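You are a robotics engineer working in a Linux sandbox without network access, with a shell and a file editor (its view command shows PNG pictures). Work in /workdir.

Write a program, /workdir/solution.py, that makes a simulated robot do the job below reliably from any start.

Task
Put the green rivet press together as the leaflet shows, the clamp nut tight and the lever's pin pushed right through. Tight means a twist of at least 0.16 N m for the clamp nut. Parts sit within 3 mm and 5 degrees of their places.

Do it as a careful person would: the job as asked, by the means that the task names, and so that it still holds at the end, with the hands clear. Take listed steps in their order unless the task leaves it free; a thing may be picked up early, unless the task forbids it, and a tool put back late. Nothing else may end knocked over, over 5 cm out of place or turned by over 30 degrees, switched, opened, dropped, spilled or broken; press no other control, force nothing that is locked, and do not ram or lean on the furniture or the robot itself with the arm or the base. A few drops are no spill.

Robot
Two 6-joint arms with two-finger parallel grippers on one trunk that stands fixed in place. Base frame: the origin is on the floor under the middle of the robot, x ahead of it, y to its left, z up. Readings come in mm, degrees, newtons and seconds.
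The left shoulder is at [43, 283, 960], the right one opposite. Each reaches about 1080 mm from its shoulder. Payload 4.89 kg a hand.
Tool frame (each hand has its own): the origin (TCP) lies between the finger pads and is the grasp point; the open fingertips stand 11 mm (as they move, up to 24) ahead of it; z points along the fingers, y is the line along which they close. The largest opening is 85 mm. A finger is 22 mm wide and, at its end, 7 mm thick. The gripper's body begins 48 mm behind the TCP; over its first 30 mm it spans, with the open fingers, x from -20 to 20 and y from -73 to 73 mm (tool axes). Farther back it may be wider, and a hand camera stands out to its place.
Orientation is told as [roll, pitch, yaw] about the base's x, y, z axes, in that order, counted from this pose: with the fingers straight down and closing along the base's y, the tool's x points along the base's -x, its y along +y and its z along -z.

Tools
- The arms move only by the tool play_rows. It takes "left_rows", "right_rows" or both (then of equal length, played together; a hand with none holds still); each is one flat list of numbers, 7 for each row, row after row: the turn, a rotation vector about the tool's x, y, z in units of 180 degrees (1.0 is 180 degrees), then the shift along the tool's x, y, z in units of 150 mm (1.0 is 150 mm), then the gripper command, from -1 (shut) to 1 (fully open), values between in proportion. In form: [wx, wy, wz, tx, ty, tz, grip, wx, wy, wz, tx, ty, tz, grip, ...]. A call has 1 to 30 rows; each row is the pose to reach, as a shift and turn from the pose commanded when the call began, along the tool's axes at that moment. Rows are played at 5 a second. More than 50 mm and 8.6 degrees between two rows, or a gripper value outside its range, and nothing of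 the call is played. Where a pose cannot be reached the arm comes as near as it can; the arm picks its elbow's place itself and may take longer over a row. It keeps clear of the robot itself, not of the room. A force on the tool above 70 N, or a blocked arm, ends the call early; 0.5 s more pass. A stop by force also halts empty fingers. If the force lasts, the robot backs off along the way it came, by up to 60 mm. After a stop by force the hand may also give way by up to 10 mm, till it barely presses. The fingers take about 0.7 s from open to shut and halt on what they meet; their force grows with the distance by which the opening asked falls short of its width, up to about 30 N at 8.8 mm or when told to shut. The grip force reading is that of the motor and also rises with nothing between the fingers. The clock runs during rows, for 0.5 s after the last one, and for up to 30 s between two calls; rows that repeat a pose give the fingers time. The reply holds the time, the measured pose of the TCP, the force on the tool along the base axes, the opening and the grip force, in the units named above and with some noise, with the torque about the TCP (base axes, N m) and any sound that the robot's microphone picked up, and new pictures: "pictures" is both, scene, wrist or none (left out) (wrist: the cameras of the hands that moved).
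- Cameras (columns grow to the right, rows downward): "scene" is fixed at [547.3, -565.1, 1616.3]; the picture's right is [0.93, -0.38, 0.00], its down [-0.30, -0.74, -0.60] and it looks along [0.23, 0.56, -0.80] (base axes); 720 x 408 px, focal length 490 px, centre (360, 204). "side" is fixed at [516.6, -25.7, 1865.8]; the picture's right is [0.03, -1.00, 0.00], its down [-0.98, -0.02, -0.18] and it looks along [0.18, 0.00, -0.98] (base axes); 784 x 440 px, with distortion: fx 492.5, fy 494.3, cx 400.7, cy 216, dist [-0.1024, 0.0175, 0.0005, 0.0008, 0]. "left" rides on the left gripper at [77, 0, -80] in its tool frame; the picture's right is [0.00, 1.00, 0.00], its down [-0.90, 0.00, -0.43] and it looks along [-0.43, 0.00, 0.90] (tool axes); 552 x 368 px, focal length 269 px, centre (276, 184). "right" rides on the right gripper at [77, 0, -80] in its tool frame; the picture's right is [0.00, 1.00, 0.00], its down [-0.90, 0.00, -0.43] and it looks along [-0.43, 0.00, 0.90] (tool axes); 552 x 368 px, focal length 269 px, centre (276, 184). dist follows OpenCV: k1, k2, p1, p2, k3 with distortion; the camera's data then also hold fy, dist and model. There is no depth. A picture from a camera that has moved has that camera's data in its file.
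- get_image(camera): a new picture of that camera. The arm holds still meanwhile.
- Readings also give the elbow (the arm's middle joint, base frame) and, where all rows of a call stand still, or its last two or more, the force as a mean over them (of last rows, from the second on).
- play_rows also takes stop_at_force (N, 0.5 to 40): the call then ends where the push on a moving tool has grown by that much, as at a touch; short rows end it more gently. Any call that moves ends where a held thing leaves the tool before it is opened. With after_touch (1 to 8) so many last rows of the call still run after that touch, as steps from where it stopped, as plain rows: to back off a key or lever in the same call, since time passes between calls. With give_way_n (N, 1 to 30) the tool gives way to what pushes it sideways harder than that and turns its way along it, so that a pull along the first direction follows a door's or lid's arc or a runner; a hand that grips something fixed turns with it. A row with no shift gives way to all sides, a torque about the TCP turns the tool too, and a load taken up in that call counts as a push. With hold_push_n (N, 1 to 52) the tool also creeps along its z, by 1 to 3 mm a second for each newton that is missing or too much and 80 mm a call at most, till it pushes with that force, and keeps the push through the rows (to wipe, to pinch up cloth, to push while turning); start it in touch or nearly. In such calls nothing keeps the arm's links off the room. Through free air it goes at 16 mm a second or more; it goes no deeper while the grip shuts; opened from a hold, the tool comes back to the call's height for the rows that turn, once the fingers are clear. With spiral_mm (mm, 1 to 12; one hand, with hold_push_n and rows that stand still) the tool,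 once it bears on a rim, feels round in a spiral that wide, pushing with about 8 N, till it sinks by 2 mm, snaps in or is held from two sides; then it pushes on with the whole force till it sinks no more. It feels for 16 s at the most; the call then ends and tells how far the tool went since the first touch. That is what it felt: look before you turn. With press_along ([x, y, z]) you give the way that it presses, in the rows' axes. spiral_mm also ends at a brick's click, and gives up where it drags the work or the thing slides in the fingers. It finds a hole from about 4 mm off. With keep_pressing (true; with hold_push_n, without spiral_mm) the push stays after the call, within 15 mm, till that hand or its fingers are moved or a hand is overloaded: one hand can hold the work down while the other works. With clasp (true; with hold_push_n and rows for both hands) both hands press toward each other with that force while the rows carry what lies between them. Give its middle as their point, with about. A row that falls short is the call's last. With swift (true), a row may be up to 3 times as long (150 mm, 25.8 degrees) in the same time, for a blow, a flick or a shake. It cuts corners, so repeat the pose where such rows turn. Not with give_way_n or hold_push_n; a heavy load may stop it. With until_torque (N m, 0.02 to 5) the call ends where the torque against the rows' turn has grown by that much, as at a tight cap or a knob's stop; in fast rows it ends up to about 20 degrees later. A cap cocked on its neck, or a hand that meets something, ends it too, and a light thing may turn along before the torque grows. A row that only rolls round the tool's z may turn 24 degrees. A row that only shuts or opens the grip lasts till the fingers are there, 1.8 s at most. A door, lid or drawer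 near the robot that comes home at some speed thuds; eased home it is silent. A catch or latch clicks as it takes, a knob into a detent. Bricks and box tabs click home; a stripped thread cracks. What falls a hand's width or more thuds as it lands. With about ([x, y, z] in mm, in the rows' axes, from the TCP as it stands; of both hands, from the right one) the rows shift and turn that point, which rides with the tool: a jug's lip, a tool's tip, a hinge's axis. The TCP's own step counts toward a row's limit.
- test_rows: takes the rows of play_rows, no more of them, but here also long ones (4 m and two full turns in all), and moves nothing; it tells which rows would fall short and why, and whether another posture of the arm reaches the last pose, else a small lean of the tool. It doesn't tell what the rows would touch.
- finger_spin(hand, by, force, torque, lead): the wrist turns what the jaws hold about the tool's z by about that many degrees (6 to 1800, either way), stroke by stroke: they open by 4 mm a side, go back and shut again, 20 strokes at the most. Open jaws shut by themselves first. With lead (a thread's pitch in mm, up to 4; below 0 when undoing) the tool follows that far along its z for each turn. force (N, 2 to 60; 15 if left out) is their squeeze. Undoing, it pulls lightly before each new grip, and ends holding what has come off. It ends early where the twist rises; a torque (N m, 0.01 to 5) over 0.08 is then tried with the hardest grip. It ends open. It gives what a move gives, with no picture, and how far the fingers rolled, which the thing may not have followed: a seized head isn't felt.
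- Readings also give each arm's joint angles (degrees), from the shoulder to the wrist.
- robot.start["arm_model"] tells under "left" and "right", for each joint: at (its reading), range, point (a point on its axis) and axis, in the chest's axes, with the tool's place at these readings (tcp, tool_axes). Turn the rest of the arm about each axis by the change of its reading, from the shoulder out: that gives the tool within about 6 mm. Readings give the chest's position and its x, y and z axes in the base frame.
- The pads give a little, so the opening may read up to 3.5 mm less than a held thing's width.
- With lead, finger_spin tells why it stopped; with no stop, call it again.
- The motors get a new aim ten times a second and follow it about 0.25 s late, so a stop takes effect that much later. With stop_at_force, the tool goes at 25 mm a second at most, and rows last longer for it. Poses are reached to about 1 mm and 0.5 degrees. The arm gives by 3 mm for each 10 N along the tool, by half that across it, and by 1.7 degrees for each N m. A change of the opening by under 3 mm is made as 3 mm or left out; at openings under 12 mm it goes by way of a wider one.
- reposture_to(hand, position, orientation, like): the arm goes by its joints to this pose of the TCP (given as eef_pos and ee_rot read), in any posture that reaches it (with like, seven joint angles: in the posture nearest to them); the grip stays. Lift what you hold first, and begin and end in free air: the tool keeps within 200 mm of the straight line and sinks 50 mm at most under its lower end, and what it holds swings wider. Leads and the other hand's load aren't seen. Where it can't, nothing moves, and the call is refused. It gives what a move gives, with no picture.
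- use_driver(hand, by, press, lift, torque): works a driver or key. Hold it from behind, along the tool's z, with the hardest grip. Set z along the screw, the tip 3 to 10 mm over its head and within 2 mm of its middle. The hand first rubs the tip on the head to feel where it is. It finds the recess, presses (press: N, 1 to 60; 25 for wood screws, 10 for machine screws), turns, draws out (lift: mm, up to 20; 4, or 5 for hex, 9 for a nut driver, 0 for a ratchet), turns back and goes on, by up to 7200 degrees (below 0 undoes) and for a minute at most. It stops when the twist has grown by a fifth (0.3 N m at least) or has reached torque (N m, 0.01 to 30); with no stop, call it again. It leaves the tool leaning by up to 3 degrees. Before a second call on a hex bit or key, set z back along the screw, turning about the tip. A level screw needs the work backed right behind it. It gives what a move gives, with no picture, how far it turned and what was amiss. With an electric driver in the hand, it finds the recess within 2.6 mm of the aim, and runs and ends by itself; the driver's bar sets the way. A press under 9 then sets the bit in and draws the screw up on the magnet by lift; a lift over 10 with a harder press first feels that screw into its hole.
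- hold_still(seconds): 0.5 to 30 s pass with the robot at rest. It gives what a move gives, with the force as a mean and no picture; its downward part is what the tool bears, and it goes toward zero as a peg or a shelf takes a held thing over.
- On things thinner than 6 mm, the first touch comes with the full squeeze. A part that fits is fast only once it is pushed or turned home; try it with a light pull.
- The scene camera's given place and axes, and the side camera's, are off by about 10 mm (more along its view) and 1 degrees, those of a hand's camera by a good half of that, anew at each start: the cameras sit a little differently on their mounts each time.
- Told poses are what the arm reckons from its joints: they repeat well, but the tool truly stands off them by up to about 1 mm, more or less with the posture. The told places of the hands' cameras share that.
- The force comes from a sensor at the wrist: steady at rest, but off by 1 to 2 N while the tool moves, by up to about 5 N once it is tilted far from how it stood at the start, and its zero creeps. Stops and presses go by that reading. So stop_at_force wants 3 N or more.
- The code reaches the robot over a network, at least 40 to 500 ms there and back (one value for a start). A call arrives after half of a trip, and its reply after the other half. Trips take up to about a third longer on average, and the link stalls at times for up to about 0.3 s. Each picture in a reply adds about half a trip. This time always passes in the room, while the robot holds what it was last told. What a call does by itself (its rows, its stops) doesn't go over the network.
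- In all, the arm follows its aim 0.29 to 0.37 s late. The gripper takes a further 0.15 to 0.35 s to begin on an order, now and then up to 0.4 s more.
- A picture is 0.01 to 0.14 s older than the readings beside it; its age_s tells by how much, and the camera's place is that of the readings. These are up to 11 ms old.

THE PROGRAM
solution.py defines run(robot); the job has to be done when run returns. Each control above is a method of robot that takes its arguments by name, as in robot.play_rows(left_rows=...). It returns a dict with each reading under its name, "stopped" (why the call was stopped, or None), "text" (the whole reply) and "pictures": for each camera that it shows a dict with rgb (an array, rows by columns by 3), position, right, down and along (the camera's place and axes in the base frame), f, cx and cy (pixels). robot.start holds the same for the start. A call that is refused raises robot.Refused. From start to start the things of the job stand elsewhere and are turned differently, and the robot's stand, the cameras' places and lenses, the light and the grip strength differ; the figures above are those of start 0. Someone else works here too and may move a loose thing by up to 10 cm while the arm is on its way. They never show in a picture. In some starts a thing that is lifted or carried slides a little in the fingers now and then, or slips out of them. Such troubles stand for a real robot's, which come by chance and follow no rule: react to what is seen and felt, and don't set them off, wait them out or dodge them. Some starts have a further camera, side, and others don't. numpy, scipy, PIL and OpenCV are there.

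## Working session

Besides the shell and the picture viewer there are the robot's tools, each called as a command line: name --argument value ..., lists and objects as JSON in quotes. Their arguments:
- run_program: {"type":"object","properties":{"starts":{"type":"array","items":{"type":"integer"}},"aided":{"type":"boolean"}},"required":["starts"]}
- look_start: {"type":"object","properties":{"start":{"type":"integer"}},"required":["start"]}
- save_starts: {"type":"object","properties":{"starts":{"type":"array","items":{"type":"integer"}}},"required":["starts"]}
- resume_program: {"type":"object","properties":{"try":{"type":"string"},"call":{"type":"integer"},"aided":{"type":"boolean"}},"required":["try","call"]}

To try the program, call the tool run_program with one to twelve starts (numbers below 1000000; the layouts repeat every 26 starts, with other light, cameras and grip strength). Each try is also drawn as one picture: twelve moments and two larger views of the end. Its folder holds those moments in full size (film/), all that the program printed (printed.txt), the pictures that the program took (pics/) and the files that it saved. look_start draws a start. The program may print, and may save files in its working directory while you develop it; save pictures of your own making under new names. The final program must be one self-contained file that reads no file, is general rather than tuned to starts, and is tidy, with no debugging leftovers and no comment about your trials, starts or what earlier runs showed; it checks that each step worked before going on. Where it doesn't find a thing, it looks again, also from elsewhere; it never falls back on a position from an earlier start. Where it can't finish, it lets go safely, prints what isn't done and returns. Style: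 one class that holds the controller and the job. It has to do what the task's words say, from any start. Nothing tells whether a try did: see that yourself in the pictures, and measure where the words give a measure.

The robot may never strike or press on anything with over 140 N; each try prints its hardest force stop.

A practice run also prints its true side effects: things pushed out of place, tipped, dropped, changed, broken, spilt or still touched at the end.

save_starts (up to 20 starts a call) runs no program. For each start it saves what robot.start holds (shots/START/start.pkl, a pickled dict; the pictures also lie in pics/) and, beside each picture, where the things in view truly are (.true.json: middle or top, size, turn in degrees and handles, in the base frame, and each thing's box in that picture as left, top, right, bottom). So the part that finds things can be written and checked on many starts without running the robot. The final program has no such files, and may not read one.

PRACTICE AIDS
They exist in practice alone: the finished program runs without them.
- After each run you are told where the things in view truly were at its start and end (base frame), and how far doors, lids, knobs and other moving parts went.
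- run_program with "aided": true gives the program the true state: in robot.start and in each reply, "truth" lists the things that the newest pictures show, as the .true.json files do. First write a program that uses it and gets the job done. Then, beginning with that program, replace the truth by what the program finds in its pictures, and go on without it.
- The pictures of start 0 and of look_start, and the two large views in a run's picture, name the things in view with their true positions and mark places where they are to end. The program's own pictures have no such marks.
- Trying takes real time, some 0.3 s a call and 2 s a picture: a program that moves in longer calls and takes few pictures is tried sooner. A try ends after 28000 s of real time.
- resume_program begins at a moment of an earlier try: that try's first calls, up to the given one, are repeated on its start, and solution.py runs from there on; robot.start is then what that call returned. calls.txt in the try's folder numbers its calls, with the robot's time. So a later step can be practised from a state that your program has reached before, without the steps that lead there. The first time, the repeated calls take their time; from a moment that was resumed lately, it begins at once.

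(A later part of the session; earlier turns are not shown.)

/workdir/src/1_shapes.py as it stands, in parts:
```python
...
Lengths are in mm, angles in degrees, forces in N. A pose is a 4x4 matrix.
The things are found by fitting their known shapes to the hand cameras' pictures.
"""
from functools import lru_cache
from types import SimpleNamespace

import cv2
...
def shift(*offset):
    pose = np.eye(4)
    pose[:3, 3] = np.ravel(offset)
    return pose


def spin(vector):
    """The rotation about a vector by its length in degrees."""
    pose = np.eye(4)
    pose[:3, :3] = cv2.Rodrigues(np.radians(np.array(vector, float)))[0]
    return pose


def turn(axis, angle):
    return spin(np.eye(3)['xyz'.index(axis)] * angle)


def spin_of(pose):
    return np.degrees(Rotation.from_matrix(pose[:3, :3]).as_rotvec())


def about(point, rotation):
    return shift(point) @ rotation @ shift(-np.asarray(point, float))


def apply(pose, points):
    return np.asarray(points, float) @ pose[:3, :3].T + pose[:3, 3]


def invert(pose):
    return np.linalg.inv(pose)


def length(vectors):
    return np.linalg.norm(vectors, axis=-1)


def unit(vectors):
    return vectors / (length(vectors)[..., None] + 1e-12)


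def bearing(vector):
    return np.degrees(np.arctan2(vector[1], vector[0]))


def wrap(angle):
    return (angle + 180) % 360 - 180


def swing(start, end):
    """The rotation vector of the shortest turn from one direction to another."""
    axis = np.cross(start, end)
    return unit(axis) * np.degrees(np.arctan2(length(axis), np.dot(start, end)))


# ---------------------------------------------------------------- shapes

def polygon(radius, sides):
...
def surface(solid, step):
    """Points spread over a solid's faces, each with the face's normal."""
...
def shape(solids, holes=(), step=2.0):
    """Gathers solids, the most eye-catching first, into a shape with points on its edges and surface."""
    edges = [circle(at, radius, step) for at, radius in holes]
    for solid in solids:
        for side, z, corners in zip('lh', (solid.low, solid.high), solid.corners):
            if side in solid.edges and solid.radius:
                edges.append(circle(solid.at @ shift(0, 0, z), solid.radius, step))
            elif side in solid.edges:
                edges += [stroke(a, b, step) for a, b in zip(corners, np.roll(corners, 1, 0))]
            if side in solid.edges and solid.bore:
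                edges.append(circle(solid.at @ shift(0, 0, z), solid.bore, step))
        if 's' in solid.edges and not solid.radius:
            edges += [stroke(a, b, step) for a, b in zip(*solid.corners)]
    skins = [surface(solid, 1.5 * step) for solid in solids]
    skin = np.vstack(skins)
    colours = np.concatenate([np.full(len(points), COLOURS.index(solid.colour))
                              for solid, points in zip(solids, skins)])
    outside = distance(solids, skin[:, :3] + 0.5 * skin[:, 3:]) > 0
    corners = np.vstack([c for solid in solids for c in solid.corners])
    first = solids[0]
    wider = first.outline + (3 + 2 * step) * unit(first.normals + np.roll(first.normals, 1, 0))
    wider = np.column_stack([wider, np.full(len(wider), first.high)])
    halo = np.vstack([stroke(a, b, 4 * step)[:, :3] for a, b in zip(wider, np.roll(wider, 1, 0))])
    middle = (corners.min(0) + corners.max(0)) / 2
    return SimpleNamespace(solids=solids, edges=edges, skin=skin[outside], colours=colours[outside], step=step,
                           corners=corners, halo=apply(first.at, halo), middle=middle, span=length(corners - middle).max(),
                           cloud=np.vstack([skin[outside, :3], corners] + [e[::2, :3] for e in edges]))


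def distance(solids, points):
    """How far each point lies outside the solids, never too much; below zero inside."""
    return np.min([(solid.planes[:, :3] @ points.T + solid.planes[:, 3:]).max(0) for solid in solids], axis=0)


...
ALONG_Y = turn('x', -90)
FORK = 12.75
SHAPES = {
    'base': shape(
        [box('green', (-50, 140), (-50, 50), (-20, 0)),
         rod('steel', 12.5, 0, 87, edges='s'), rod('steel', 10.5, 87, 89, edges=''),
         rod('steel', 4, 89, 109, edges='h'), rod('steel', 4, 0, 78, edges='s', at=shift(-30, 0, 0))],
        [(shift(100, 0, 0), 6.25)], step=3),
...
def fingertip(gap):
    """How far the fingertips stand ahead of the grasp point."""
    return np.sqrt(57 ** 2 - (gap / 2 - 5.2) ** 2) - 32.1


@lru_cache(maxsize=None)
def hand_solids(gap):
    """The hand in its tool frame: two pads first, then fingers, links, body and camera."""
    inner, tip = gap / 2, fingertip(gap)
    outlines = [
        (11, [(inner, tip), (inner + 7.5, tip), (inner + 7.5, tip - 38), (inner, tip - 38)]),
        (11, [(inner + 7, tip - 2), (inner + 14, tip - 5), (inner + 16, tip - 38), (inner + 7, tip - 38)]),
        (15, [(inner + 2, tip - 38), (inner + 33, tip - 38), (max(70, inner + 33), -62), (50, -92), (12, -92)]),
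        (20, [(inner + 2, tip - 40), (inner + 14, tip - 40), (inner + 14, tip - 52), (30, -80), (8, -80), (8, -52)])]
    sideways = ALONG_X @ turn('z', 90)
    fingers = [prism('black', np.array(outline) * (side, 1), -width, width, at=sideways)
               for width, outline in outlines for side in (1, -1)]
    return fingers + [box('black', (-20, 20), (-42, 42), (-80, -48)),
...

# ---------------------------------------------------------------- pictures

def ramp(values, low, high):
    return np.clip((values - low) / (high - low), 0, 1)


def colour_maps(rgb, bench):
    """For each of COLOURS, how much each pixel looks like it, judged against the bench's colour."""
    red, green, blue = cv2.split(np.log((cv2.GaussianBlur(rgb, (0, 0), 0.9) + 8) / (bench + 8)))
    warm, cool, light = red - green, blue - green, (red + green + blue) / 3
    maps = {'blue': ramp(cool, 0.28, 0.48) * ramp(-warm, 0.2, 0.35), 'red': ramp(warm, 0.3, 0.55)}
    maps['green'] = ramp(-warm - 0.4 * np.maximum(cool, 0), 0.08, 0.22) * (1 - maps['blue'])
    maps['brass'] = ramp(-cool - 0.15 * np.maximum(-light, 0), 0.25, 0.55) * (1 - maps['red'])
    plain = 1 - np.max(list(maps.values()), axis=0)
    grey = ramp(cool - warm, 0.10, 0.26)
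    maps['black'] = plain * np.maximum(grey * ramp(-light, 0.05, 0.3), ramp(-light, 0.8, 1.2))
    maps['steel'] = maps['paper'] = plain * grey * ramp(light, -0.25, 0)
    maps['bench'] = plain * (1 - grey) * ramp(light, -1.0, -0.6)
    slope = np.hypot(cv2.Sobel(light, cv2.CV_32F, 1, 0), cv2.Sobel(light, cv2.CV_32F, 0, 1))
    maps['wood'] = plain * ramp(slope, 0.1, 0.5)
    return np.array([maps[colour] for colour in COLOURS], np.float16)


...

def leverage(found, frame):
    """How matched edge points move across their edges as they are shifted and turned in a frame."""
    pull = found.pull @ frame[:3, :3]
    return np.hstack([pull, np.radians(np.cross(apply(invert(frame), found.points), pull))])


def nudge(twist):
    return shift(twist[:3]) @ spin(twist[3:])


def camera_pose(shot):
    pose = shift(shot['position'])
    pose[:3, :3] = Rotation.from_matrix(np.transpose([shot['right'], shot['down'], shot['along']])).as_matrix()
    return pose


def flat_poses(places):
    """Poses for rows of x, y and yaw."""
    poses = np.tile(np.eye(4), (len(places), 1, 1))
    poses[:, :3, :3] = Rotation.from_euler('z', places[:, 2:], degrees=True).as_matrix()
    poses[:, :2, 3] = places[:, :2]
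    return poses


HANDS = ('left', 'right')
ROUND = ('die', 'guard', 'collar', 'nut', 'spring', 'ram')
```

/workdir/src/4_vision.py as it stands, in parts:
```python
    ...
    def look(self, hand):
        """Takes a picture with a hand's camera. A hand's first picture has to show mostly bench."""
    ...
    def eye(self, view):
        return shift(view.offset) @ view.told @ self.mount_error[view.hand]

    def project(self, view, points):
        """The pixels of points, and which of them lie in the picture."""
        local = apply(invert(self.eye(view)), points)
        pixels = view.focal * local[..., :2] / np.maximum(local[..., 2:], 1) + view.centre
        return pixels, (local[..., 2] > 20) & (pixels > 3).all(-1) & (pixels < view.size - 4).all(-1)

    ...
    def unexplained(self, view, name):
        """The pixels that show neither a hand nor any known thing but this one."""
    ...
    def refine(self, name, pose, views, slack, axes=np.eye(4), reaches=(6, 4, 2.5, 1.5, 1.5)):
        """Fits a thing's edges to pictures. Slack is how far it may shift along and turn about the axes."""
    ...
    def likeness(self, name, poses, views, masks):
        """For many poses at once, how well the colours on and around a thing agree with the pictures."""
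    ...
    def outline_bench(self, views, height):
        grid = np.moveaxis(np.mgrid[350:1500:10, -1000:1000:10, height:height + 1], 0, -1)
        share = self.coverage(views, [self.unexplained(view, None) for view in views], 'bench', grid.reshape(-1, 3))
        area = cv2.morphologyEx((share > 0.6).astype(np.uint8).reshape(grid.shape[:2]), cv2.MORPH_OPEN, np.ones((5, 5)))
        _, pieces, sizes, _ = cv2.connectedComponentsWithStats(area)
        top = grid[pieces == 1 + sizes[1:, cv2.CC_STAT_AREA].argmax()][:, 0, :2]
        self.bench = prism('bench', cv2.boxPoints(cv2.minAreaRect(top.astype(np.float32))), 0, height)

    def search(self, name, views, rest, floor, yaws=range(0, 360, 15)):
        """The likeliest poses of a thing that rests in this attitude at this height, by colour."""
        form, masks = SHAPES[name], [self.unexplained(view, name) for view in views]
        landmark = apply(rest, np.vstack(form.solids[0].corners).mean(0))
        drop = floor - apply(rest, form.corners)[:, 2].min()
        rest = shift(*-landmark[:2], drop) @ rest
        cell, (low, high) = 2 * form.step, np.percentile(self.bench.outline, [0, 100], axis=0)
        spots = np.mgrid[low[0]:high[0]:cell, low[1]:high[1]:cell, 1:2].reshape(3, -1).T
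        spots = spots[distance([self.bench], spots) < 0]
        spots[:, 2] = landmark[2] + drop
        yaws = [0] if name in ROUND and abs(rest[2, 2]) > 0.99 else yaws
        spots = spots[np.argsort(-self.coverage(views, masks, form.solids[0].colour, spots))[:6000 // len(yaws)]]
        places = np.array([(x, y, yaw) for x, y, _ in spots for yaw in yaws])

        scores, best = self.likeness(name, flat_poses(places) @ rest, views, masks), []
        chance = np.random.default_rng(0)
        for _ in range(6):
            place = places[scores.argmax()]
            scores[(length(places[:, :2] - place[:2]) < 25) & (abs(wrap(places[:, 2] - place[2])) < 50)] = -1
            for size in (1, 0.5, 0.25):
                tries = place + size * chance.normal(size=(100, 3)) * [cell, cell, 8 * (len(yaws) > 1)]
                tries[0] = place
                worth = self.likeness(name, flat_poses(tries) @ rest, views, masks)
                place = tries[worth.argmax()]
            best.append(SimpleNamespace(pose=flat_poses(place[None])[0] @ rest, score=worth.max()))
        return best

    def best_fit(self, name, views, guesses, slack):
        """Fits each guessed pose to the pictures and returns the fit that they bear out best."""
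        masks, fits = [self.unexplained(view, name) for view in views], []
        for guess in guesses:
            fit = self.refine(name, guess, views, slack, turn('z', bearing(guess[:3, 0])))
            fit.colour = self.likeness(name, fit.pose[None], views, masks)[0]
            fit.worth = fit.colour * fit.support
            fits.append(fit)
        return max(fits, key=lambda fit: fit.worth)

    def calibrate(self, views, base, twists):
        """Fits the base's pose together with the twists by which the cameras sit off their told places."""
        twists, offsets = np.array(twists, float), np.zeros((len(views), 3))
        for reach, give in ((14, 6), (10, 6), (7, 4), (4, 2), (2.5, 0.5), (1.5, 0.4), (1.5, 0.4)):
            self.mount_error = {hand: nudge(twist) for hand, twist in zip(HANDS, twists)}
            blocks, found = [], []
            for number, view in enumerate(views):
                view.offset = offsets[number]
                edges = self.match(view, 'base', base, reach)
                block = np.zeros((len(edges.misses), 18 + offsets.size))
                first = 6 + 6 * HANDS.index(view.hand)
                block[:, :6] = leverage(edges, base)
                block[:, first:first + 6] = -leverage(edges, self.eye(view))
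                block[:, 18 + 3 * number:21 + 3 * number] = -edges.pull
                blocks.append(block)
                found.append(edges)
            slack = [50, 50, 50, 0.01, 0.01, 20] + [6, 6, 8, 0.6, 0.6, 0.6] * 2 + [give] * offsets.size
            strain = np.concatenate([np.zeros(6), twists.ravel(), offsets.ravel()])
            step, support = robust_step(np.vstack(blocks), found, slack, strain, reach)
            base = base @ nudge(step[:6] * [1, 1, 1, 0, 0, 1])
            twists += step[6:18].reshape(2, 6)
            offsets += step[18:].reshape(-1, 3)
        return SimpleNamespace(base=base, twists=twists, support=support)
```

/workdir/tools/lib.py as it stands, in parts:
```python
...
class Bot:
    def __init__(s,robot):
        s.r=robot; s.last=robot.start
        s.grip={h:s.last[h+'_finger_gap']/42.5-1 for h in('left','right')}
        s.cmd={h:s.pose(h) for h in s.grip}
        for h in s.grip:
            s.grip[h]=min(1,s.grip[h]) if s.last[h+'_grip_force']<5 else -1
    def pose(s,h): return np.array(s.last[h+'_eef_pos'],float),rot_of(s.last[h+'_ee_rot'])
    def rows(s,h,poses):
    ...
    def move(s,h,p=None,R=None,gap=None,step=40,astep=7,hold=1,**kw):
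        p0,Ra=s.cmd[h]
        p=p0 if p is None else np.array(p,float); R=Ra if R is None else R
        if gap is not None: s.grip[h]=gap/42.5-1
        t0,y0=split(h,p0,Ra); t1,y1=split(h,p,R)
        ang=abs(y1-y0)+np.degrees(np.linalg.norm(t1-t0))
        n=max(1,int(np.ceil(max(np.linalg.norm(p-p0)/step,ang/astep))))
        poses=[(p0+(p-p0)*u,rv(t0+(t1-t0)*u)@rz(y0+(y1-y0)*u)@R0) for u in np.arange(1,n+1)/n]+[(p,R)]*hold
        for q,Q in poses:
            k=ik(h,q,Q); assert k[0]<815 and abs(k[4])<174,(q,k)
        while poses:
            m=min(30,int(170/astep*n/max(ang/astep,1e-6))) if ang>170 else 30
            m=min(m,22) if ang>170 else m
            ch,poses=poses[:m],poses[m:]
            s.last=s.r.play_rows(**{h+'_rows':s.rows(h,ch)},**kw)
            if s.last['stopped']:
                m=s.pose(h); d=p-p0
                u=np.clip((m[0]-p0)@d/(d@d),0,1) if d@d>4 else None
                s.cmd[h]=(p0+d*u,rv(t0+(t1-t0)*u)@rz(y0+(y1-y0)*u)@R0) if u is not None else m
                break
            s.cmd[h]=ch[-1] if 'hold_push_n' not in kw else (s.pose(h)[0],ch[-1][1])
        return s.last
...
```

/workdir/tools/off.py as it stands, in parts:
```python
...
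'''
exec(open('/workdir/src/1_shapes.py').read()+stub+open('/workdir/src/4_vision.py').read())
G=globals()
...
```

```bash
cd /workdir && python - <<'E'
import re
s=open('src/1_shapes.py').read()
s=s.replace('''from functools import lru_cache
from types''','''from functools import lru_cache
from itertools import product, takewhile
from types''')
s=s.replace('''# ---------------------------------------------------------------- shapes
''','''def nudge(twist):
    return shift(twist[:3]) @ spin(twist[3:])


def flat_poses(places):
    """Poses for rows of x, y and yaw."""
    poses = np.tile(np.eye(4), (len(places), 1, 1))
    poses[:, :3, :3] = Rotation.from_euler('z', places[:, 2:], degrees=True).as_matrix()
    poses[:, :2, 3] = places[:, :2]
    return poses


def attitude(yaw, lean=0):
    """The tool with its camera at the back and its fingers leaning from straight down toward the yaw."""
    return turn('z', yaw) @ turn('y', 180 - lean)


# ---------------------------------------------------------------- shapes
''')
i=s.index('def nudge(twist):',s.index('def leverage'))
s=s[:i]+'''def camera_pose(shot):
    pose = shift(shot['position'])
    pose[:3, :3] = Rotation.from_matrix(np.transpose([shot['right'], shot['down'], shot['along']])).as_matrix()
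    return pose


# ---------------------------------------------------------------- the job

def seat(parent, pose, depth, way=(0, 0, -1)):
    """A part's place on its parent, the way that it goes in there, and how far before it may first touch."""
    return SimpleNamespace(parent=parent, pose=pose, depth=depth, way=np.array(way, float))


def grip(point, width, across=None, cost=0):
    """Where the pads close on a part, and along which of its axes; with none, across its round side."""
    return SimpleNamespace(point=point, width=width, across=across, cost=cost)


SEATS = {
    'die': seat('base', shift(100, 0, -14), 14),
    'guard': seat('base', shift(100, 0, 0), 20),
    'collar': seat('base', shift(0, 0, 0), 109),
    'head': seat('base', shift(0, 0, 60), 49),
    'nut': seat('base', shift(0, 0, 98.5), 10.5),
    'spring': seat('head', shift(100, 0, 30), 2),
    'ram': seat('head', shift(100, 0, -22), 82),
    'lever': seat('head', shift(63, 0, 82), 19.5),
    'pin': seat('head', shift(63, -FORK, 82) @ ALONG_Y, 32, way=(0, 1, 0)),
}
GRIPS = {
    'die': [grip((0, 0, 28), 22)],
    'guard': [grip((0, 0, 11), 44)],
    'collar': [grip((0, 0, 51), 38)],
    'head': [grip((28, 0, 19), 42, 1), grip((63, 0, 78), 25.5, 1, cost=3), grip((63, 0, 78), 22, 0, cost=3)],
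    'nut': [grip((0, 0, 11), 41)],
    'spring': [grip((0, 0, 22), 22)],
    'ram': [grip((0, 0, 88), 28)],
    'lever': [grip((93, 0, 1), 10, 1)],
    'pin': [grip((0, 0, -14), 18)],
}
ROUND = ('die', 'guard', 'collar', 'nut', 'spring', 'ram', 'pin')
HANDS = ('left', 'right')
WIDE = 85
LONGEST_STRETCH = 812
PITCH = 1.25
TIGHT = 0.2
'''
s=s.replace('''    warm, cool, light = red - green, blue - green, (red + green + blue) / 3
''','''    vivid = np.clip(0.35 + 2.2 * np.log((bench[0] + 8) / (bench[2] + 8)), 0.7, 1.25)
    warm, cool, light = (red - green) / vivid, (blue - green) / vivid, (red + green + blue) / 3
''').replace("grey = ramp(cool - warm, 0.10, 0.26)","grey = ramp(cool - warm, 0.09, 0.22)")
s=s.replace('''corners=corners, halo=apply(first.at, halo), middle=middle, span=length(corners - middle).max(),
                           cloud=''','''corners=corners, halo=apply(first.at, halo), middle=middle,
                           span=length(corners - middle).max(),
                           cloud=''')
s=s.replace('''# ---------------------------------------------------------------- pictures
''','''@lru_cache(maxsize=None)
def hand_corners(gap):
    return np.vstack([corners for solid in hand_solids(gap) for corners in solid.corners])


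@lru_cache(maxsize=None)
def hand_cloud(gap):
    return np.vstack([hand_corners(gap)] + [surface(solid, 12)[:, :3] for solid in hand_solids(gap)])


# ---------------------------------------------------------------- pictures
''')
open('src/1_shapes.py','w').write(s)
E
cat > src/2_motion.py <<'E'


class RivetPress:
    """The controller and the job. A step that goes wrong raises RuntimeError and is then tried afresh."""

    def __init__(self, robot):
        start = robot.start
        self.robot, self.reply = robot, start
        self.shoulder = {hand: np.add(start['chest position'], start['arm_model'][hand]['point'][0])
                         for hand in HANDS}
        self.aim = {hand: self.tool(hand) for hand in HANDS}
        self.opening = dict.fromkeys(HANDS, WIDE)
        self.held = {}
        self.mount = {hand: invert(self.tool(hand)) @ camera_pose(start['pictures'][hand]) for hand in HANDS}
        self.mount_error = {hand: np.eye(4) for hand in HANDS}
        self.bench_colour = {}
        self.bench = None
        self.where = {}
        self.done = []

    # ------------------------------------------------------------ moving

    def tool(self, hand):
        roll, pitch, yaw = self.reply[hand + '_ee_rot']
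        return shift(self.reply[hand + '_eef_pos']) @ turn('z', yaw) @ turn('y', pitch) @ turn('x', roll) @ attitude(0)

    def gap(self, hand):
        return self.reply[hand + '_finger_gap']

    def posture(self, hand, pose):
        """How far the arm is stretched and its wrist rolled at a pose, and where its wrist joints then are."""
        wrist = apply(pose, (0, 0, -242))
        arm, side = wrist - self.shoulder[hand], np.sign(self.shoulder[hand][1])
        heading = bearing(arm) + side * np.degrees(np.arcsin(134.3 / length(arm[:2])))
        ahead, aside = turn('z', heading)[:3, :2].T
        link = unit(np.cross(pose[:3, 2], aside))
        bend = arm - 100 * link
        roll = bearing([-pose[:3, 0] @ link, pose[:3, 1] @ link])
        return SimpleNamespace(stretch=np.hypot(bend @ ahead, bend[2]), roll=roll, yaw=heading - roll,
                               joints=wrist + [0 * link, -100 * link, 127 * side * aside - 100 * link])

    def within_reach(self, hand, pose):
        """The pose, drawn toward the shoulder as far as the arm's length demands."""
        inward = unit((self.shoulder[hand] - pose[:3, 3]) * [1, 1, 0])
        return shift(1.1 * inward * max(0, self.posture(hand, pose).stretch - LONGEST_STRETCH)) @ pose

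    def route(self, hand, start, end, pace=35, twirl=7):
        """Poses from one to another in even steps; the wrist turns the way that its joint allows."""
        ends = []
        for pose in (start, end):
            tilt, near = swing([0, 0, -1], pose[:3, 2]), self.posture(hand, pose).yaw
            yaw = bearing(-(spin(-tilt) @ pose)[:3, 0])
            ends.append(np.array([*pose[:3, 3], *tilt, near + wrap(yaw - near)]))
        change = ends[1] - ends[0]
        count = int(max(length(change[:3]) / pace, (length(change[3:6]) + abs(change[6])) / twirl)) + 1
        return [shift(at[:3]) @ spin(at[3:6]) @ attitude(at[6]) for at in np.linspace(*ends, count + 1)[1:]]

    def follow(self, hand, poses, **options):
        """Plays poses as rows and tells whether they ran to their end."""
        while poses:
            steps = [invert(self.aim[hand]) @ pose for pose in poses[:30]]
            steps = list(takewhile(lambda step: length(spin_of(step)) < 160, steps))
            rows = [float(value) for step in steps
                    for value in (*spin_of(step) / 180, *step[:3, 3] / 150, 2 * self.opening[hand] / WIDE - 1)]
            self.reply = self.robot.play_rows(**{hand + '_rows': rows}, **options)
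            strayed = self.reply['stopped'] or 'hold_push_n' in options
            self.aim[hand] = self.tool(hand) if strayed else poses[len(steps) - 1]
            if hand in self.held:
                self.where[self.held[hand].name] = self.tool(hand) @ invert(self.held[hand].grip)
            if self.reply['stopped']:
                return False
            poses = poses[len(steps):]
        return True

    def move(self, hand, goal, pace=35, twirl=7, **options):
        return self.follow(hand, self.route(hand, self.aim[hand], goal, pace, twirl) + [goal], **options)

    def move_by(self, hand, offset, **options):
        return self.move(hand, shift(offset) @ self.aim[hand], **options)

    def set_fingers(self, hand, opening):
        self.opening[hand] = min(opening, WIDE)
        self.follow(hand, [self.aim[hand]] * 3)

    def settle(self, hand, goal):
        """Moves a short way through free air and makes up for any sag or drift."""
        for _ in range(3):
            self.move(hand, goal, pace=15)
            miss = invert(goal) @ self.tool(hand)
            if length(miss[:3, 3]) < 0.8 and length(spin_of(miss)) < 0.5:
                return
            self.aim[hand] = self.tool(hand)
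        if length(miss[:3, 3]) > 3:
            raise RuntimeError(f'the {hand} hand does not get to where it should')

    def travel(self, hand, goal):
        """Goes to a pose over all that is in the way, no higher than needed."""
        start, cloud, ways = self.aim[hand], self.obstacles(hand), []
        gap = round(self.held[hand].width if hand in self.held else self.opening[hand])

        def room(poses):
            return min(self.clearance(hand, pose, gap, cloud, self.held.get(hand)) for pose in poses)

        for height in max(start[2, 3], goal[2, 3]) + np.arange(0, 260, 20):
            corners = [start] + [shift(0, 0, height - end[2, 3]) @ end for end in (start, goal)] + [goal]
            up, across, down = ([self.within_reach(hand, pose) for pose in self.route(hand, *leg, pace=25)]
                                for leg in zip(corners, corners[1:]))
            ways.append((min(room(across), 15 * room(up + down), 18), up + across + down))
            if ways[-1][0] >= 18:
                break
        margin, poses = max(ways, key=lambda way: way[0])
        if margin < 1:
            raise RuntimeError(f'there is no free way for the {hand} hand')
        if not self.follow(hand, poses):
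            raise RuntimeError(f'the {hand} hand was stopped on its way')
        self.settle(hand, goal)

    def park(self, hand):
        goal = shift(self.shoulder[hand] + [460, 0, 100]) @ attitude(0)
        if length(self.aim[hand][:3, 3] - goal[:3, 3]) > 10:
            self.travel(hand, goal)

    def other(self, hand):
        return HANDS[1 - HANDS.index(hand)]
E
cat > src/3_planning.py <<'E'

    # ------------------------------------------------------------ planning

    def obstacles(self, hand=None, without=None):
        """Points on all that a hand has to keep clear of, each with an extra margin."""
        skipped = (without, hand in self.held and self.held[hand].name)
        clouds = [(apply(pose, SHAPES[name].cloud), 12 if name == 'leaflet' else 0)
                  for name, pose in self.where.items() if name not in skipped]
        if hand:
            clouds.append((apply(self.aim[self.other(hand)], hand_cloud(round(self.gap(self.other(hand))))), 6))
        return np.vstack([np.pad(points, ((0, 0), (0, 1)), constant_values=margin) for points, margin in clouds])

    def clearance(self, hand, pose, gap, cloud, load=None):
        """How near the hand, its wrist and its load come to the bench or to a point of the cloud; 40 at most."""
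        bodies = [(hand_solids(gap), hand_corners(gap), pose)]
        if load:
            bodies.append((SHAPES[load.name].solids, SHAPES[load.name].corners, pose @ invert(load.grip)))
        room = [40]
        for solids, corners, frame in bodies:
            points = apply(invert(frame), cloud[:, :3])
            near = ((points > corners.min(0) - 40) & (points < corners.max(0) + 40)).all(1)
            room.append((distance(solids, points[near]) - cloud[near, 3]).min(initial=40))
            room.append(apply(frame, corners)[:, 2].min() - self.bench.high if self.bench else 40)
        joints = self.posture(hand, pose).joints
        high = cloud[cloud[:, 2] > joints[:, 2].min() - 110]
        room.append((length(high[:, None, :3] - joints) - high[:, 3:]).min(initial=200) - 66)
        return min(room)

    def bother(self, hand, pose, way_out, gaps, cloud):
        """What speaks against gripping or letting go at a pose that is reached along a way; inf if it can't be."""
        postures = [self.posture(hand, shift(share * way_out) @ pose) for share in (0, 1)]
        stretch, roll = max(p.stretch for p in postures), max(abs(p.roll) for p in postures)
        if stretch > LONGEST_STRETCH - 6 or roll > 165 or pose[2, 2] > -0.57:
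            return np.inf
        room = self.clearance(hand, pose, gaps[0], cloud)
        for share in np.linspace(0, 1, 2 + int(length(way_out) / 25)):
            if room > 1.2:
                room = min(room, self.clearance(hand, shift(share * way_out) @ pose, gaps[1], cloud))
        if room <= 1.2:
            return np.inf
        return 6 / room + max(0, stretch - 770) / 20 + (roll / 160) ** 2 / 2

    def grasps(self, name, pose):
        """The ways to take a thing that lies at a pose, the most natural first."""
        found = []
        for spot in GRIPS[name]:
            centre, level = apply(pose, spot.point), pose
            if spot.across is not None:
                across = pose[:3, spot.across]
                level = about(centre, spin(swing(across, across * [1, 1, 0]))) @ pose
                yaws = bearing(across) + np.array([90, -90]) if abs(across[2]) < 0.3 else []
            else:
                yaws = range(0, 360, 15) if abs(pose[2, 2]) > 0.9 else bearing(pose[:3, 2]) + np.array([0, 180])
            for yaw, lean, bite in product(yaws, (10, 15, 0, 20, 30, 40, 45, -10, -20, -30, -45), (7, 4.5, 2)):
                tool = shift(centre) @ attitude(yaw, lean) @ shift(0, 0, bite - fingertip(spot.width))
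                found.append(SimpleNamespace(name=name, width=spot.width, grip=invert(level) @ tool,
                                             reach=invert(pose) @ tool,
                                             cost=spot.cost + abs(lean - 10) / 25 + (7 - bite) ** 2 / 10))
        return sorted(found, key=lambda grasp: grasp.cost)

    def taking(self, hand, grasp, pose, cloud):
        """The bother of taking a thing by a grasp, and how far to open the fingers for it."""
        own = apply(invert(grasp.reach), SHAPES[grasp.name].cloud)
        width = round(grasp.width)
        options = [(np.inf, WIDE)]
        if distance(hand_solids(width)[4:], own).min() > 1.5:
            options = [(self.bother(hand, pose @ grasp.reach, np.array([0, 0, 55]), (width, width + play), cloud)
                        + 8 / play, width + play) for play in (18, 9)]
        return min(options)

    def best_goal(self, hand, grasp, goals, way_out, cloud, known):
        """Of the poses at which a thing may be set, the one that suits a grasp best, after its bother."""
        options = []
        for goal in goals:
            tool, width = goal @ grasp.grip, round(grasp.width)
            key = (hand, width, *tool[:3].round(1).ravel())
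            if key not in known:
                known[key] = self.bother(hand, tool, way_out, (width, width + 9), cloud)
            options.append((known[key], goal))
        return min(options, key=lambda option: option[0])

    def plan(self, name, pose, hands, goals, way_out):
        """The best hand and grasp to take a thing from a pose to one of the goals, or None."""
        cloud, known, best = self.obstacles(without=name), {}, SimpleNamespace(cost=1000)
        for grasp, hand in product(self.grasps(name, pose), hands):
            if grasp.cost + 1 > best.cost or self.posture(hand, pose @ grasp.reach).stretch > LONGEST_STRETCH:
                continue
            setting, goal = self.best_goal(hand, grasp, goals, way_out, cloud, known)
            if grasp.cost + setting + 0.6 < best.cost:
                taking, opening = self.taking(hand, grasp, pose, cloud)
                if grasp.cost + setting + taking < best.cost:
                    best = SimpleNamespace(**{**vars(grasp), 'cost': grasp.cost + setting + taking},
                                           hand=hand, goal=goal, opening=opening)
        return best if best.cost < 1000 else None

    def places(self, name):
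        """The poses in which a part sits right, and the way out from there to where it is lined up."""
        place, parent = SEATS[name], self.where[SEATS[name].parent]
        poses = [parent @ place.pose @ turn('z', angle) for angle in range(0, 360, 15 if name in ROUND else 360)]
        return poses, -parent[:3, :3] @ place.way * (place.depth + 7)

    def free_spots(self, name, near):
        """Points on the bench with room all round for a thing and a hand, the nearest to a point first."""
        spots = np.mgrid[400:1200:30, -600:600:30, 1:2].reshape(3, -1).T
        spots = spots[distance([self.bench], spots * [1, 1, 0] + [0, 0, 300]) < -45 - SHAPES[name].span / 2, :2]
        room = cKDTree(self.obstacles(without=name)[:, :2]).query(spots)[0] - SHAPES[name].span
        order = np.argsort(length(spots - near[:2]) + 8 * np.maximum(0, 50 - room))
        chosen = []
        for spot in spots[order][room[order] > 15]:
            if all(length(spot - other) > 70 for other in chosen):
                chosen.append(spot)
        return chosen[:6]

    def on_bench(self, name, rest, spot, yaw):
        pose = turn('z', yaw) @ rest @ shift(-SHAPES[name].middle)
        return shift(*spot, self.bench.high - apply(pose, SHAPES[name].corners)[:, 2].min()) @ pose

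    def relay(self, name, hands):
        """A plan to set a thing down elsewhere on the bench, from where one of the hands gets it to its place."""
        goals, way_out = self.places(name)
        free = [hand for hand in HANDS if hand not in self.held]
        rest = shift(-goals[0][:3, 3]) @ goals[0]
        for spot in self.free_spots(name, goals[0][:3, 3] * [0.8, 0.5, 0]):
            for yaw in [0] if name in ROUND and rest[2, 2] > 0.9 else [0, 45, -45, 90, -90]:
                stop = self.on_bench(name, rest, spot, yaw)
                stops = [stop @ turn('z', angle) for angle in range(0, 360, 30 if name in ROUND else 360)]
                first = self.plan(name, self.where[name], free, stops, np.array([0, 0, 40]))
                if first and self.plan(name, first.goal, hands, goals, way_out):
                    return first
        raise RuntimeError(f'no hand can bring the {name} to its place')
E
python - <<'E'
s=open('/workdir/src/4_vision.py').read()
i=s.index('    def best_fit'); j=s.index('    def calibrate')
s=s[:i]+'''    def showing(self, views, point):
        """The three nearest pictures that show a point."""
        views = sorted(views, key=lambda view: length(view.told[:3, 3] - point))
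        return [view for view in views if self.project(view, point[None])[1][0]][:3]

    def best_fit(self, name, views, guesses, slack, axes=None):
        """Fits each guessed pose to the pictures and returns the fit that they bear out best."""
        masks, fits = [self.unexplained(view, name) for view in views], []
        for guess in guesses:
            near = self.showing(views, apply(guess, SHAPES[name].middle))
            fit = self.refine(name, guess, near if near and name != 'leaflet' else views, slack,
                              turn('z', bearing(guess[:3, 0])) if axes is None else axes)
            fit.colour = self.likeness(name, fit.pose[None], views, masks)[0]
            fit.worth = (0.1 + fit.colour) * fit.support ** 2
            fits.append(fit)
        return max(fits, key=lambda fit: fit.worth)

    def polish(self, name, views, pose):
        """Fits a resting thing from its supposed pose and from some around that."""
        form, slack = SHAPES[name], (15, 15, 6, 25, 3, 15) if name == 'lever' else (15, 15, 0.8, 0.3, 0.3, 15)
        along = turn('z', bearing(pose[:3, 2 if name in ROUND else 0]))[:3, :2].T
        guesses = [shift(share * form.span * axis) @ pose for axis in along for share in (-0.3, -0.15, 0.15, 0.3)]
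        flipped = about(apply(pose, np.vstack(form.solids[0].corners).mean(0)), turn('z', 180)) @ pose
        return self.best_fit(name, views, [pose, flipped] + guesses, slack)

    def find(self, name, views):
        """The pose of a resting thing that the pictures bear out best."""
        floor, yaw = self.bench.high, bearing(self.where['base'][:3, 0])
        if name == 'block':
            guesses = [shift(apply(self.where['die'], (0, 0, 14))) @ turn('z', angle) for angle in range(0, 360, 30)]
        elif name == 'cradle':
            lever = self.where['lever']
            guesses = [shift(*apply(lever, (68, 0, 0))[:2], floor) @ turn('z', bearing(lever[:3, 0]))]
        elif name == 'leaflet':
            guesses = self.search(name, views, np.eye(4), floor, range(-45, 46, 15))
        elif name == 'lever':
            guesses = self.search(name, views, turn('y', -1), floor) + self.search(name, views, turn('y', 3), floor + 2)
        else:
            rest = turn('x', 90) if name == 'pin' else np.eye(4)
            guesses = self.search(name, views, rest, floor + 36 * (name == 'die'))
        slack = (15, 15, 6, 25, 3, 15) if name == 'lever' else (15, 15, 0.8, 0.3, 0.3, 15)
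        return self.polish(name, views, self.best_fit(name, views, guesses, slack).pose)

'''+s[j:]
s=s.replace('''            best.append(SimpleNamespace(pose=flat_poses(place[None])[0] @ rest, score=worth.max()))
        return best''','''            best.append((worth.max(), flat_poses(place[None])[0] @ rest))
        return [pose for _, pose in sorted(best, key=lambda found: -found[0])[:4]]''')
s=s.replace("spots = np.mgrid[low[0]:high[0]:cell, low[1]:high[1]:cell, 1:2].reshape(3, -1).T","spots = np.mgrid[low[0]:high[0]:cell, low[1]:high[1]:cell, 1:2].reshape(3, -1).T")
s+='''
    def viewpoint(self, hand, target, veer, lean):
        """A free pose within reach from which a hand's camera looks at a point from well above, or None."""
        heading, cloud = bearing(target - self.shoulder[hand]), self.obstacles(hand)
        for tilt, far in product((0, 10, 20, 30, 40), range(230, 400, 20)):
            pose = (shift(target) @ turn('z', heading) @ turn('y', -tilt) @ attitude(veer, lean)
                    @ shift(-apply(self.mount[hand], (0, 0, far))))
            posture = self.posture(hand, pose)
            if (pose[2, 3] > self.bench.high + 160 and posture.stretch < 795 and abs(posture.roll) < 168
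                    and self.clearance(hand, pose, WIDE, cloud) >= 25):
                return pose
        return None

    def look_at(self, target, veer=0, lean=0, hands=HANDS):
        """A close picture of a point, as a list that is empty if no free hand can take it."""
        for hand in sorted(hands, key=lambda side: length(target - self.shoulder[side])):
            if hand not in self.held:
                self.park(self.other(hand))
                pose = self.viewpoint(hand, target, veer, lean)
                if pose is not None:
                    self.opening[hand] = WIDE
                    self.travel(hand, pose)
                    return [self.look(hand)]
        return []

    def overview(self, aside=0):
        """Pictures of the whole bench from above."""
        views = []
        for hand in HANDS:
            side = np.sign(self.shoulder[hand][1])
            if hand in self.held:
                continue
            self.park(self.other(hand))
            self.opening[hand] = WIDE
            for x, y, z, yaw, lean in ((690, 330, 1090, 0, 0), (850, 370, 1050, -90, 0), (660, 130, 1110, 0, 28)):
                self.travel(hand, shift(x, side * (y + aside) + 50, z) @ attitude(side * yaw, lean))
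                views.append(self.look(hand))
        return views

    def locate(self, name, views):
        """Finds a resting thing for sure. Pictures that it takes to that end are added to the views."""
        self.where.pop(name, None)
        for veer in (0, 75, -75, None, 0, 140, -140, 40):
            fit = self.find(name, views)
            middle = apply(fit.pose, SHAPES[name].middle)
            close = [view for view in self.showing(views, middle) if length(view.told[:3, 3] - middle) < 300]
            if fit.support > 0.55 and fit.colour > 0.15 and (close or name == 'leaflet'):
                self.where[name] = fit.pose
                return
            views += self.overview(-90) if veer is None else self.look_at(middle, veer)
        raise RuntimeError(f'the {name} is not to be seen')

    def survey(self):
        """Finds the bench, the base and how the cameras sit, and then all the other things."""
        views = self.overview()
        self.outline_bench(views, 740)
        guesses = [self.search('base', views, np.eye(4), height)[0] for height in range(700, 781, 20)]
        self.where['base'], around = guesses[2], []
        self.where['leaflet'] = self.find('leaflet', views).pose
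        middle = apply(guesses[2], (45, 0, 10))
        for hand, (veer, lean) in product(HANDS[::-1], ((-150, 0), (-75, -5), (0, 25), (75, -15), (150, 0))):
            around += self.look_at(middle, veer, lean, [hand])
        flip = about(SHAPES['base'].middle, turn('z', 180))
        fits = [self.calibrate(around, pose, np.zeros((2, 6))) for guess in guesses for pose in (guess, guess @ flip)]
        fit = max(fits, key=lambda fit: fit.support)
        fit = self.calibrate(around, fit.base, fit.twists)
        if fit.support < 0.7:
            raise RuntimeError('the base is not to be seen')
        self.where['base'] = fit.base
        self.outline_bench(views, fit.base[2, 3] - 20)
        views += around[2::5]
        for name in ('leaflet', 'head', 'lever', 'collar', 'guard', 'spring', 'nut', 'die', 'ram', 'pin'):
            self.locate(name, views)
        for name in ('block', 'cradle'):
            self.where[name] = self.find(name, views).pose
'''
open('/workdir/src/4_vision.py','w').write(s)
E
cat > src/5_job.py <<'E'

    # ------------------------------------------------------------ handling

    def anchored_look(self, hand):
        """A picture whose camera is set right by the base in it, as the arm stands a little off its told pose."""
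        view, base = self.look(hand), self.where['base']
        fit = self.refine('base', base, [view], (0.8, 0.8, 0.8, 0.01, 0.01, 0.01), reaches=(4, 2.5, 1.5, 1.5))
        view.offset = base[:3, 3] - fit.pose[:3, 3]
        return view

    def holds(self, hand):
        return hand in self.held and abs(self.gap(hand) - self.held[hand].width + 0.7) < 3

    def pick(self, plan):
        """Takes a thing as planned, watching it on the way down."""
        hand, name, views = plan.hand, plan.name, []
        self.park(self.other(hand))
        self.opening[hand] = plan.opening
        self.travel(hand, shift(0, 0, 55) @ self.where[name] @ plan.reach)
        for height in (22, 12):
            views.append(self.look(hand))
            fit = self.polish(name, views[::-1], self.where[name])
            moved = length(apply(fit.pose, SHAPES[name].middle) - apply(self.where[name], SHAPES[name].middle))
            if fit.support < 0.45 or fit.colour < 0.12:
                del self.where[name]
                raise RuntimeError(f'the {name} is not where it was')
            if name in ROUND:
                fit.pose = self.aligned(self.where[name], fit.pose)
            self.where[name] = fit.pose
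            if moved > 8 or self.taking(hand, plan, fit.pose, self.obstacles(without=name))[0] == np.inf:
                return False
            self.settle(hand, shift(0, 0, height) @ fit.pose @ plan.reach)
        self.move_by(hand, (0, 0, -12), pace=2.5, stop_at_force=5)
        if self.tool(hand)[2, 3] - (self.where[name] @ plan.reach)[2, 3] > 2.5:
            raise RuntimeError(f'the fingers met something on the way to the {name}')
        self.set_fingers(hand, 0)
        self.held[hand] = plan
        plan.origin = self.where[name]
        if not self.holds(hand):
            raise RuntimeError(f'the fingers missed the {name}')
        self.move_by(hand, (0, 0, 20), pace=4)
        self.move_by(hand, (0, 0, 25), pace=10)
        self.check_hold(hand, [self.look(hand)])
        return True

    def aligned(self, pose, goal):
        """A round thing's pose, laid on the goal's axis with the least turn."""
        pose = spin(swing(pose[:3, 2], goal[:3, 2])) @ pose
        return shift(goal[:3, 3] - pose[:3, 3]) @ pose

    def check_hold(self, hand, views):
        """Measures how a thing sits in a hand. The first of the pictures is that hand's own."""
        load = self.held[hand]
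        if not self.holds(hand):
            raise RuntimeError(f'the {load.name} has slipped out')
        tool = shift(views[0].offset) @ views[0].tools[hand]
        pose = tool @ invert(load.grip)
        fit = self.refine(load.name, pose, views, (1.5, 0.7, 1.2, 0.4, 1.2, 0.4), tool)
        if fit.support < 0.6:
            pads = apply(tool, (0, 0, fingertip(load.width) - 6))
            guesses = [shift(0, 0, -drop) @ about(pads, spin(tool[:3, 1] * angle)) @ pose
                       for drop in (0, 4, 8, 12) for angle in (0, -8, 8, -18, 18)]
            fit = self.best_fit(load.name, views, guesses, (4, 0.7, 4, 0.5, 5, 0.5), tool)
        if fit.support < 0.35:
            raise RuntimeError(f'the {load.name} does not sit right in the hand')
        load.grip, self.where[load.name] = invert(fit.pose) @ tool, fit.pose
        return fit.pose

    def let_go(self, hand):
        self.set_fingers(hand, self.held.pop(hand).width + 9)

    def set_down(self, hand, goal):
        """Sets what a hand holds on the bench."""
        load = self.held[hand]
        self.travel(hand, shift(0, 0, 30) @ goal @ load.grip)
        self.check_hold(hand, [self.look(hand)])
        self.settle(hand, shift(0, 0, 8) @ goal @ load.grip)
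        self.move_by(hand, (0, 0, -14), pace=1.5, stop_at_force=3)
        self.let_go(hand)
        self.move_by(hand, (0, 0, 50), pace=10)

    def bring_near(self, name, hands):
        """A plan by which one of the hands takes a part to its place; if need be the part is shifted first."""
        for _ in range(5):
            if name not in self.where:
                self.locate(name, self.overview())
            plan = self.plan(name, self.where[name], hands, *self.places(name))
            if plan:
                return plan
            plan = self.relay(name, hands)
            if self.pick(plan):
                self.set_down(plan.hand, plan.goal)
        raise RuntimeError(f'the {name} does not come within reach')

    def fetch(self, name, hands=HANDS):
        """Gets a part into one of the hands, gripped as its place needs it, and tells into which."""
        for _ in range(4):
            for hand, load in self.held.items():
                if load.name == name:
                    return hand
            self.pick(self.bring_near(name, hands))
        raise RuntimeError(f'the {name} could not be taken')

    def present(self, hand):
        """Carries a part to just before its place."""
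        load = self.held[hand]
        goals, way_out = self.places(load.name)
        bother, goal = self.best_goal(hand, load, goals, way_out, self.obstacles(without=load.name), {})
        if bother == np.inf:
            raise RuntimeError(f'the {load.name} sits too badly in the hand')
        self.travel(hand, shift(way_out) @ goal @ load.grip)

    def watch_head(self, views):
        if 'head' in self.done:
            self.where['head'] = self.refine('head', self.where['head'], views, (0.7, 1.2, 0.7, 0.5, 0.7, 1.5),
                                             self.where['base']).pose

    def correct(self, hand, pose, share):
        """Moves a part seen at a pose to a share of the way out of its place; tells how far off it was."""
        name = self.held[hand].name
        goals, way_out = self.places(name)
        goal = shift(share * way_out) @ (self.aligned(pose, goals[0]) if name in ROUND else goals[0])
        self.move(hand, goal @ invert(pose) @ self.aim[hand], pace=3, twirl=2)
        return length(apply(goal, SHAPES[name].corners) - apply(pose, SHAPES[name].corners)).max()

    def line_up(self, hand):
        for _ in range(4):
            views = [self.anchored_look(hand)]
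            pose = self.check_hold(hand, views)
            self.watch_head(views)
            if self.correct(hand, pose, 1) < 1.2:
                return

    def push_in(self, hand, force=5, beyond=2):
        """Moves a lined-up part into its place, feeling for the way in if it meets a rim."""
        name = self.held[hand].name
        way_out = self.places(name)[1]
        inward, end = -unit(way_out), self.tool(hand)[:3, 3] - way_out
        for attempt in range(3):
            self.move_by(hand, inward * ((end - self.tool(hand)[:3, 3]) @ inward + beyond), pace=2,
                         stop_at_force=force + 2 * attempt)
            if (end - self.tool(hand)[:3, 3]) @ inward < 1.6 or not self.holds(hand):
                break
            if attempt < 2:
                self.follow(hand, [self.aim[hand]] * 3, hold_push_n=9, spiral_mm=3,
                            press_along=[float(part) for part in inward @ self.aim[hand][:3, :3]])
        return (end - self.tool(hand)[:3, 3]) @ inward

    def off_place(self, name, views):
        """How far from its place a part is seen; inf if it isn't seen there."""
        goal = self.places(name)[0][0]
        fit = self.refine(name, goal, views, (2, 2, 4, 1.5, 1.5, 2))
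        self.where[name] = fit.pose
        return length(apply(fit.pose, SHAPES[name].middle) - apply(goal, SHAPES[name].middle)) \
            if fit.support > 0.35 else np.inf

    # ------------------------------------------------------------ the steps

    def fit(self, name):
        """Takes a part, sets it in its place and sees that it sits there."""
        hand = self.fetch(name)
        self.park(self.other(hand))
        self.present(hand)
        for _ in range(3):
            self.line_up(hand)
            hover = self.aim[hand]
            if self.push_in(hand) < 1.6:
                break
            self.move_by(hand, (0, 0, hover[2, 3] - self.aim[hand][2, 3]), pace=4)
        else:
            raise RuntimeError(f'the {name} does not go in')
        self.let_go(hand)
        self.move_by(hand, (0, 0, 35), pace=8)
        views = [self.anchored_look(hand)]
        self.watch_head(views)
        if self.off_place(name, views) > 2.8:
            del self.where[name]
            raise RuntimeError(f'the {name} does not sit in its place')

    def twist(self, hand):
        """The torque with which something resists the hand's clockwise turn."""
        return self.reply[hand + '_wrist_torque'][2]

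    def tighten(self):
        """Runs the nut down in quarter turns that keep the fingers clear of the fork, then nips it up."""
        base = self.where['base']
        options = [(hand, bearing(base[:3, 0]) + flip) for hand in HANDS for flip in (0, 180)]

        def on_nut(yaw, height):
            return shift(apply(base, (0, 0, height + 5))) @ attitude(yaw) @ shift(0, 0, -fingertip(41))

        def strain(hand, yaw):
            postures = [self.posture(hand, on_nut(yaw + angle, 130)) for angle in (-50, 0, 50)]
            return postures[1].stretch + 1000 * (abs(postures[1].roll) > 118)

        hand, yaw = min(options, key=lambda option: strain(*option))
        height = apply(invert(base), self.where['nut'][:3, 3])[2]
        self.park(self.other(hand))
        self.opening[hand] = 52
        self.travel(hand, on_nut(yaw + 45, height + 30))
        base = shift(-self.anchored_look(hand).offset) @ base
        for stroke_number in range(45):
            self.move(hand, on_nut(yaw + 45, height), pace=5)
            self.set_fingers(hand, 0)
            if abs(self.gap(hand) - 41) > 2.5:
                raise RuntimeError('the fingers missed the nut')
            height = max(90, height - PITCH / 4)
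            free = self.move(hand, on_nut(yaw - 45, height), twirl=3.5 if height < 94 else 6, until_torque=0.08)
            self.set_fingers(hand, 50)
            if not free and self.nip_up(hand, yaw):
                self.where['nut'] = self.where['base'] @ shift(0, 0, 90)
                self.move_by(hand, (0, 0, 35), pace=8)
                return
        raise RuntimeError('the nut does not get tight')

    def nip_up(self, hand, yaw):
        """Turns the nut on by single degrees till it is tight, well short of stripping it."""
        left = wrap(bearing(-self.aim[hand][:3, 0]) - yaw) + 45
        if left < 45:
            self.move(hand, self.aim[hand] @ turn('z', -30 * ((90 - left) // 30)))
        rest = np.mean([self.follow(hand, [self.aim[hand]]) * self.twist(hand) for _ in range(6)])
        self.set_fingers(hand, 0)
        twists = [0, 0]
        while len(twists) < 45 and np.median(twists[-3:]) < TIGHT:
            self.follow(hand, [self.aim[hand] @ turn('z', 1)] * 2)
            twists.append(self.twist(hand) - rest)
        self.set_fingers(hand, 50)
        return np.median(twists[-3:]) >= TIGHT

    def hang_lever(self):
        """One hand holds the lever in the fork while the other pushes the pin through."""
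        handle = apply(self.places('lever')[0][0], (200, 0, 0))
        holder, pusher = sorted(HANDS, key=lambda hand: length(handle - self.shoulder[hand]) - length(
            self.where['base'][:3, 3] - self.shoulder[hand]))
        self.fetch('pin', [pusher])
        self.fetch('lever', [holder])
        self.present(holder)
        self.present(pusher)

        def watch():
            views = [self.anchored_look(hand) for hand in (holder, pusher)]
            self.watch_head(views[1:])
            return self.check_hold(holder, views), self.check_hold(pusher, views[1:])

        for _ in range(4):
            if self.correct(holder, watch()[0], 1) < 1.2:
                break
        if self.push_in(holder, force=3, beyond=0) > 2:
            raise RuntimeError('the lever does not go into the fork')
        for _ in range(4):
            lever, pin = watch()
            if max(self.correct(holder, lever, 0), self.correct(pusher, pin, 1)) < 1.2:
                break
        if self.push_in(pusher, force=14, beyond=8) > 1.6:
            raise RuntimeError('the pin does not go through')
        self.let_go(pusher)
        self.move_by(pusher, (-10, 0, 30), pace=8)
        views = [self.anchored_look(pusher)]
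        self.watch_head(views)
        self.off_place('pin', views)
        self.let_go(holder)
        self.move_by(holder, (0, 0, 40), pace=8)

    def recover(self):
        """Empties the hands safely after a step has gone wrong and lifts them."""
        for hand in HANDS:
            self.aim[hand] = self.tool(hand)
            if hand in self.held and not self.holds(hand):
                self.where.pop(self.held[hand].name, None)
                self.let_go(hand)
            self.move(hand, self.within_reach(hand, shift(0, 0, 40) @ self.aim[hand]), pace=8, stop_at_force=15)

    def attempt(self, step, *arguments):
        for remaining in range(3, -1, -1):
            try:
                return step(*arguments)
            except (RuntimeError, self.robot.Refused):
                self.recover()
                if not remaining:
                    raise

    def run(self):
        steps = [(name, self.fit, name) for name in ('die', 'guard', 'collar', 'head', 'nut')]
        steps += [('tightening', self.tighten), ('spring', self.fit, 'spring'), ('ram', self.fit, 'ram'),
                  ('lever and pin', self.hang_lever)]
        try:
            self.attempt(self.survey)
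            for title, *step in steps:
                if title not in self.done:
                    self.attempt(*step)
                    self.done.append(title)
        except (RuntimeError, self.robot.Refused) as trouble:
            print(f'Stopped because {trouble}. Not done:', ', '.join(t for t, *_ in steps if t not in self.done))
        for hand in HANDS:
            self.park(hand)


def run(robot):
    RivetPress(robot).run()
E
python -c "
import pickle
D=pickle.load(open('/workdir/data/s0.pkl','rb')); print(D['views'][0]['truth'][0])"; cat runs/021_start19/calls.txt | tail -3
```

```text
{'name': 'brass rivet die', 'centre': [880.0, -170.0, 793.0], 'size': [22.0, 22.0, 34.0], 'yaw': -90.0, 'tilt': 0, 'foot_top_z': [776.0, 810.0]}
75 125.8 s get_image
76 127.5 s play_rows
77 130.7 s play_rows
```

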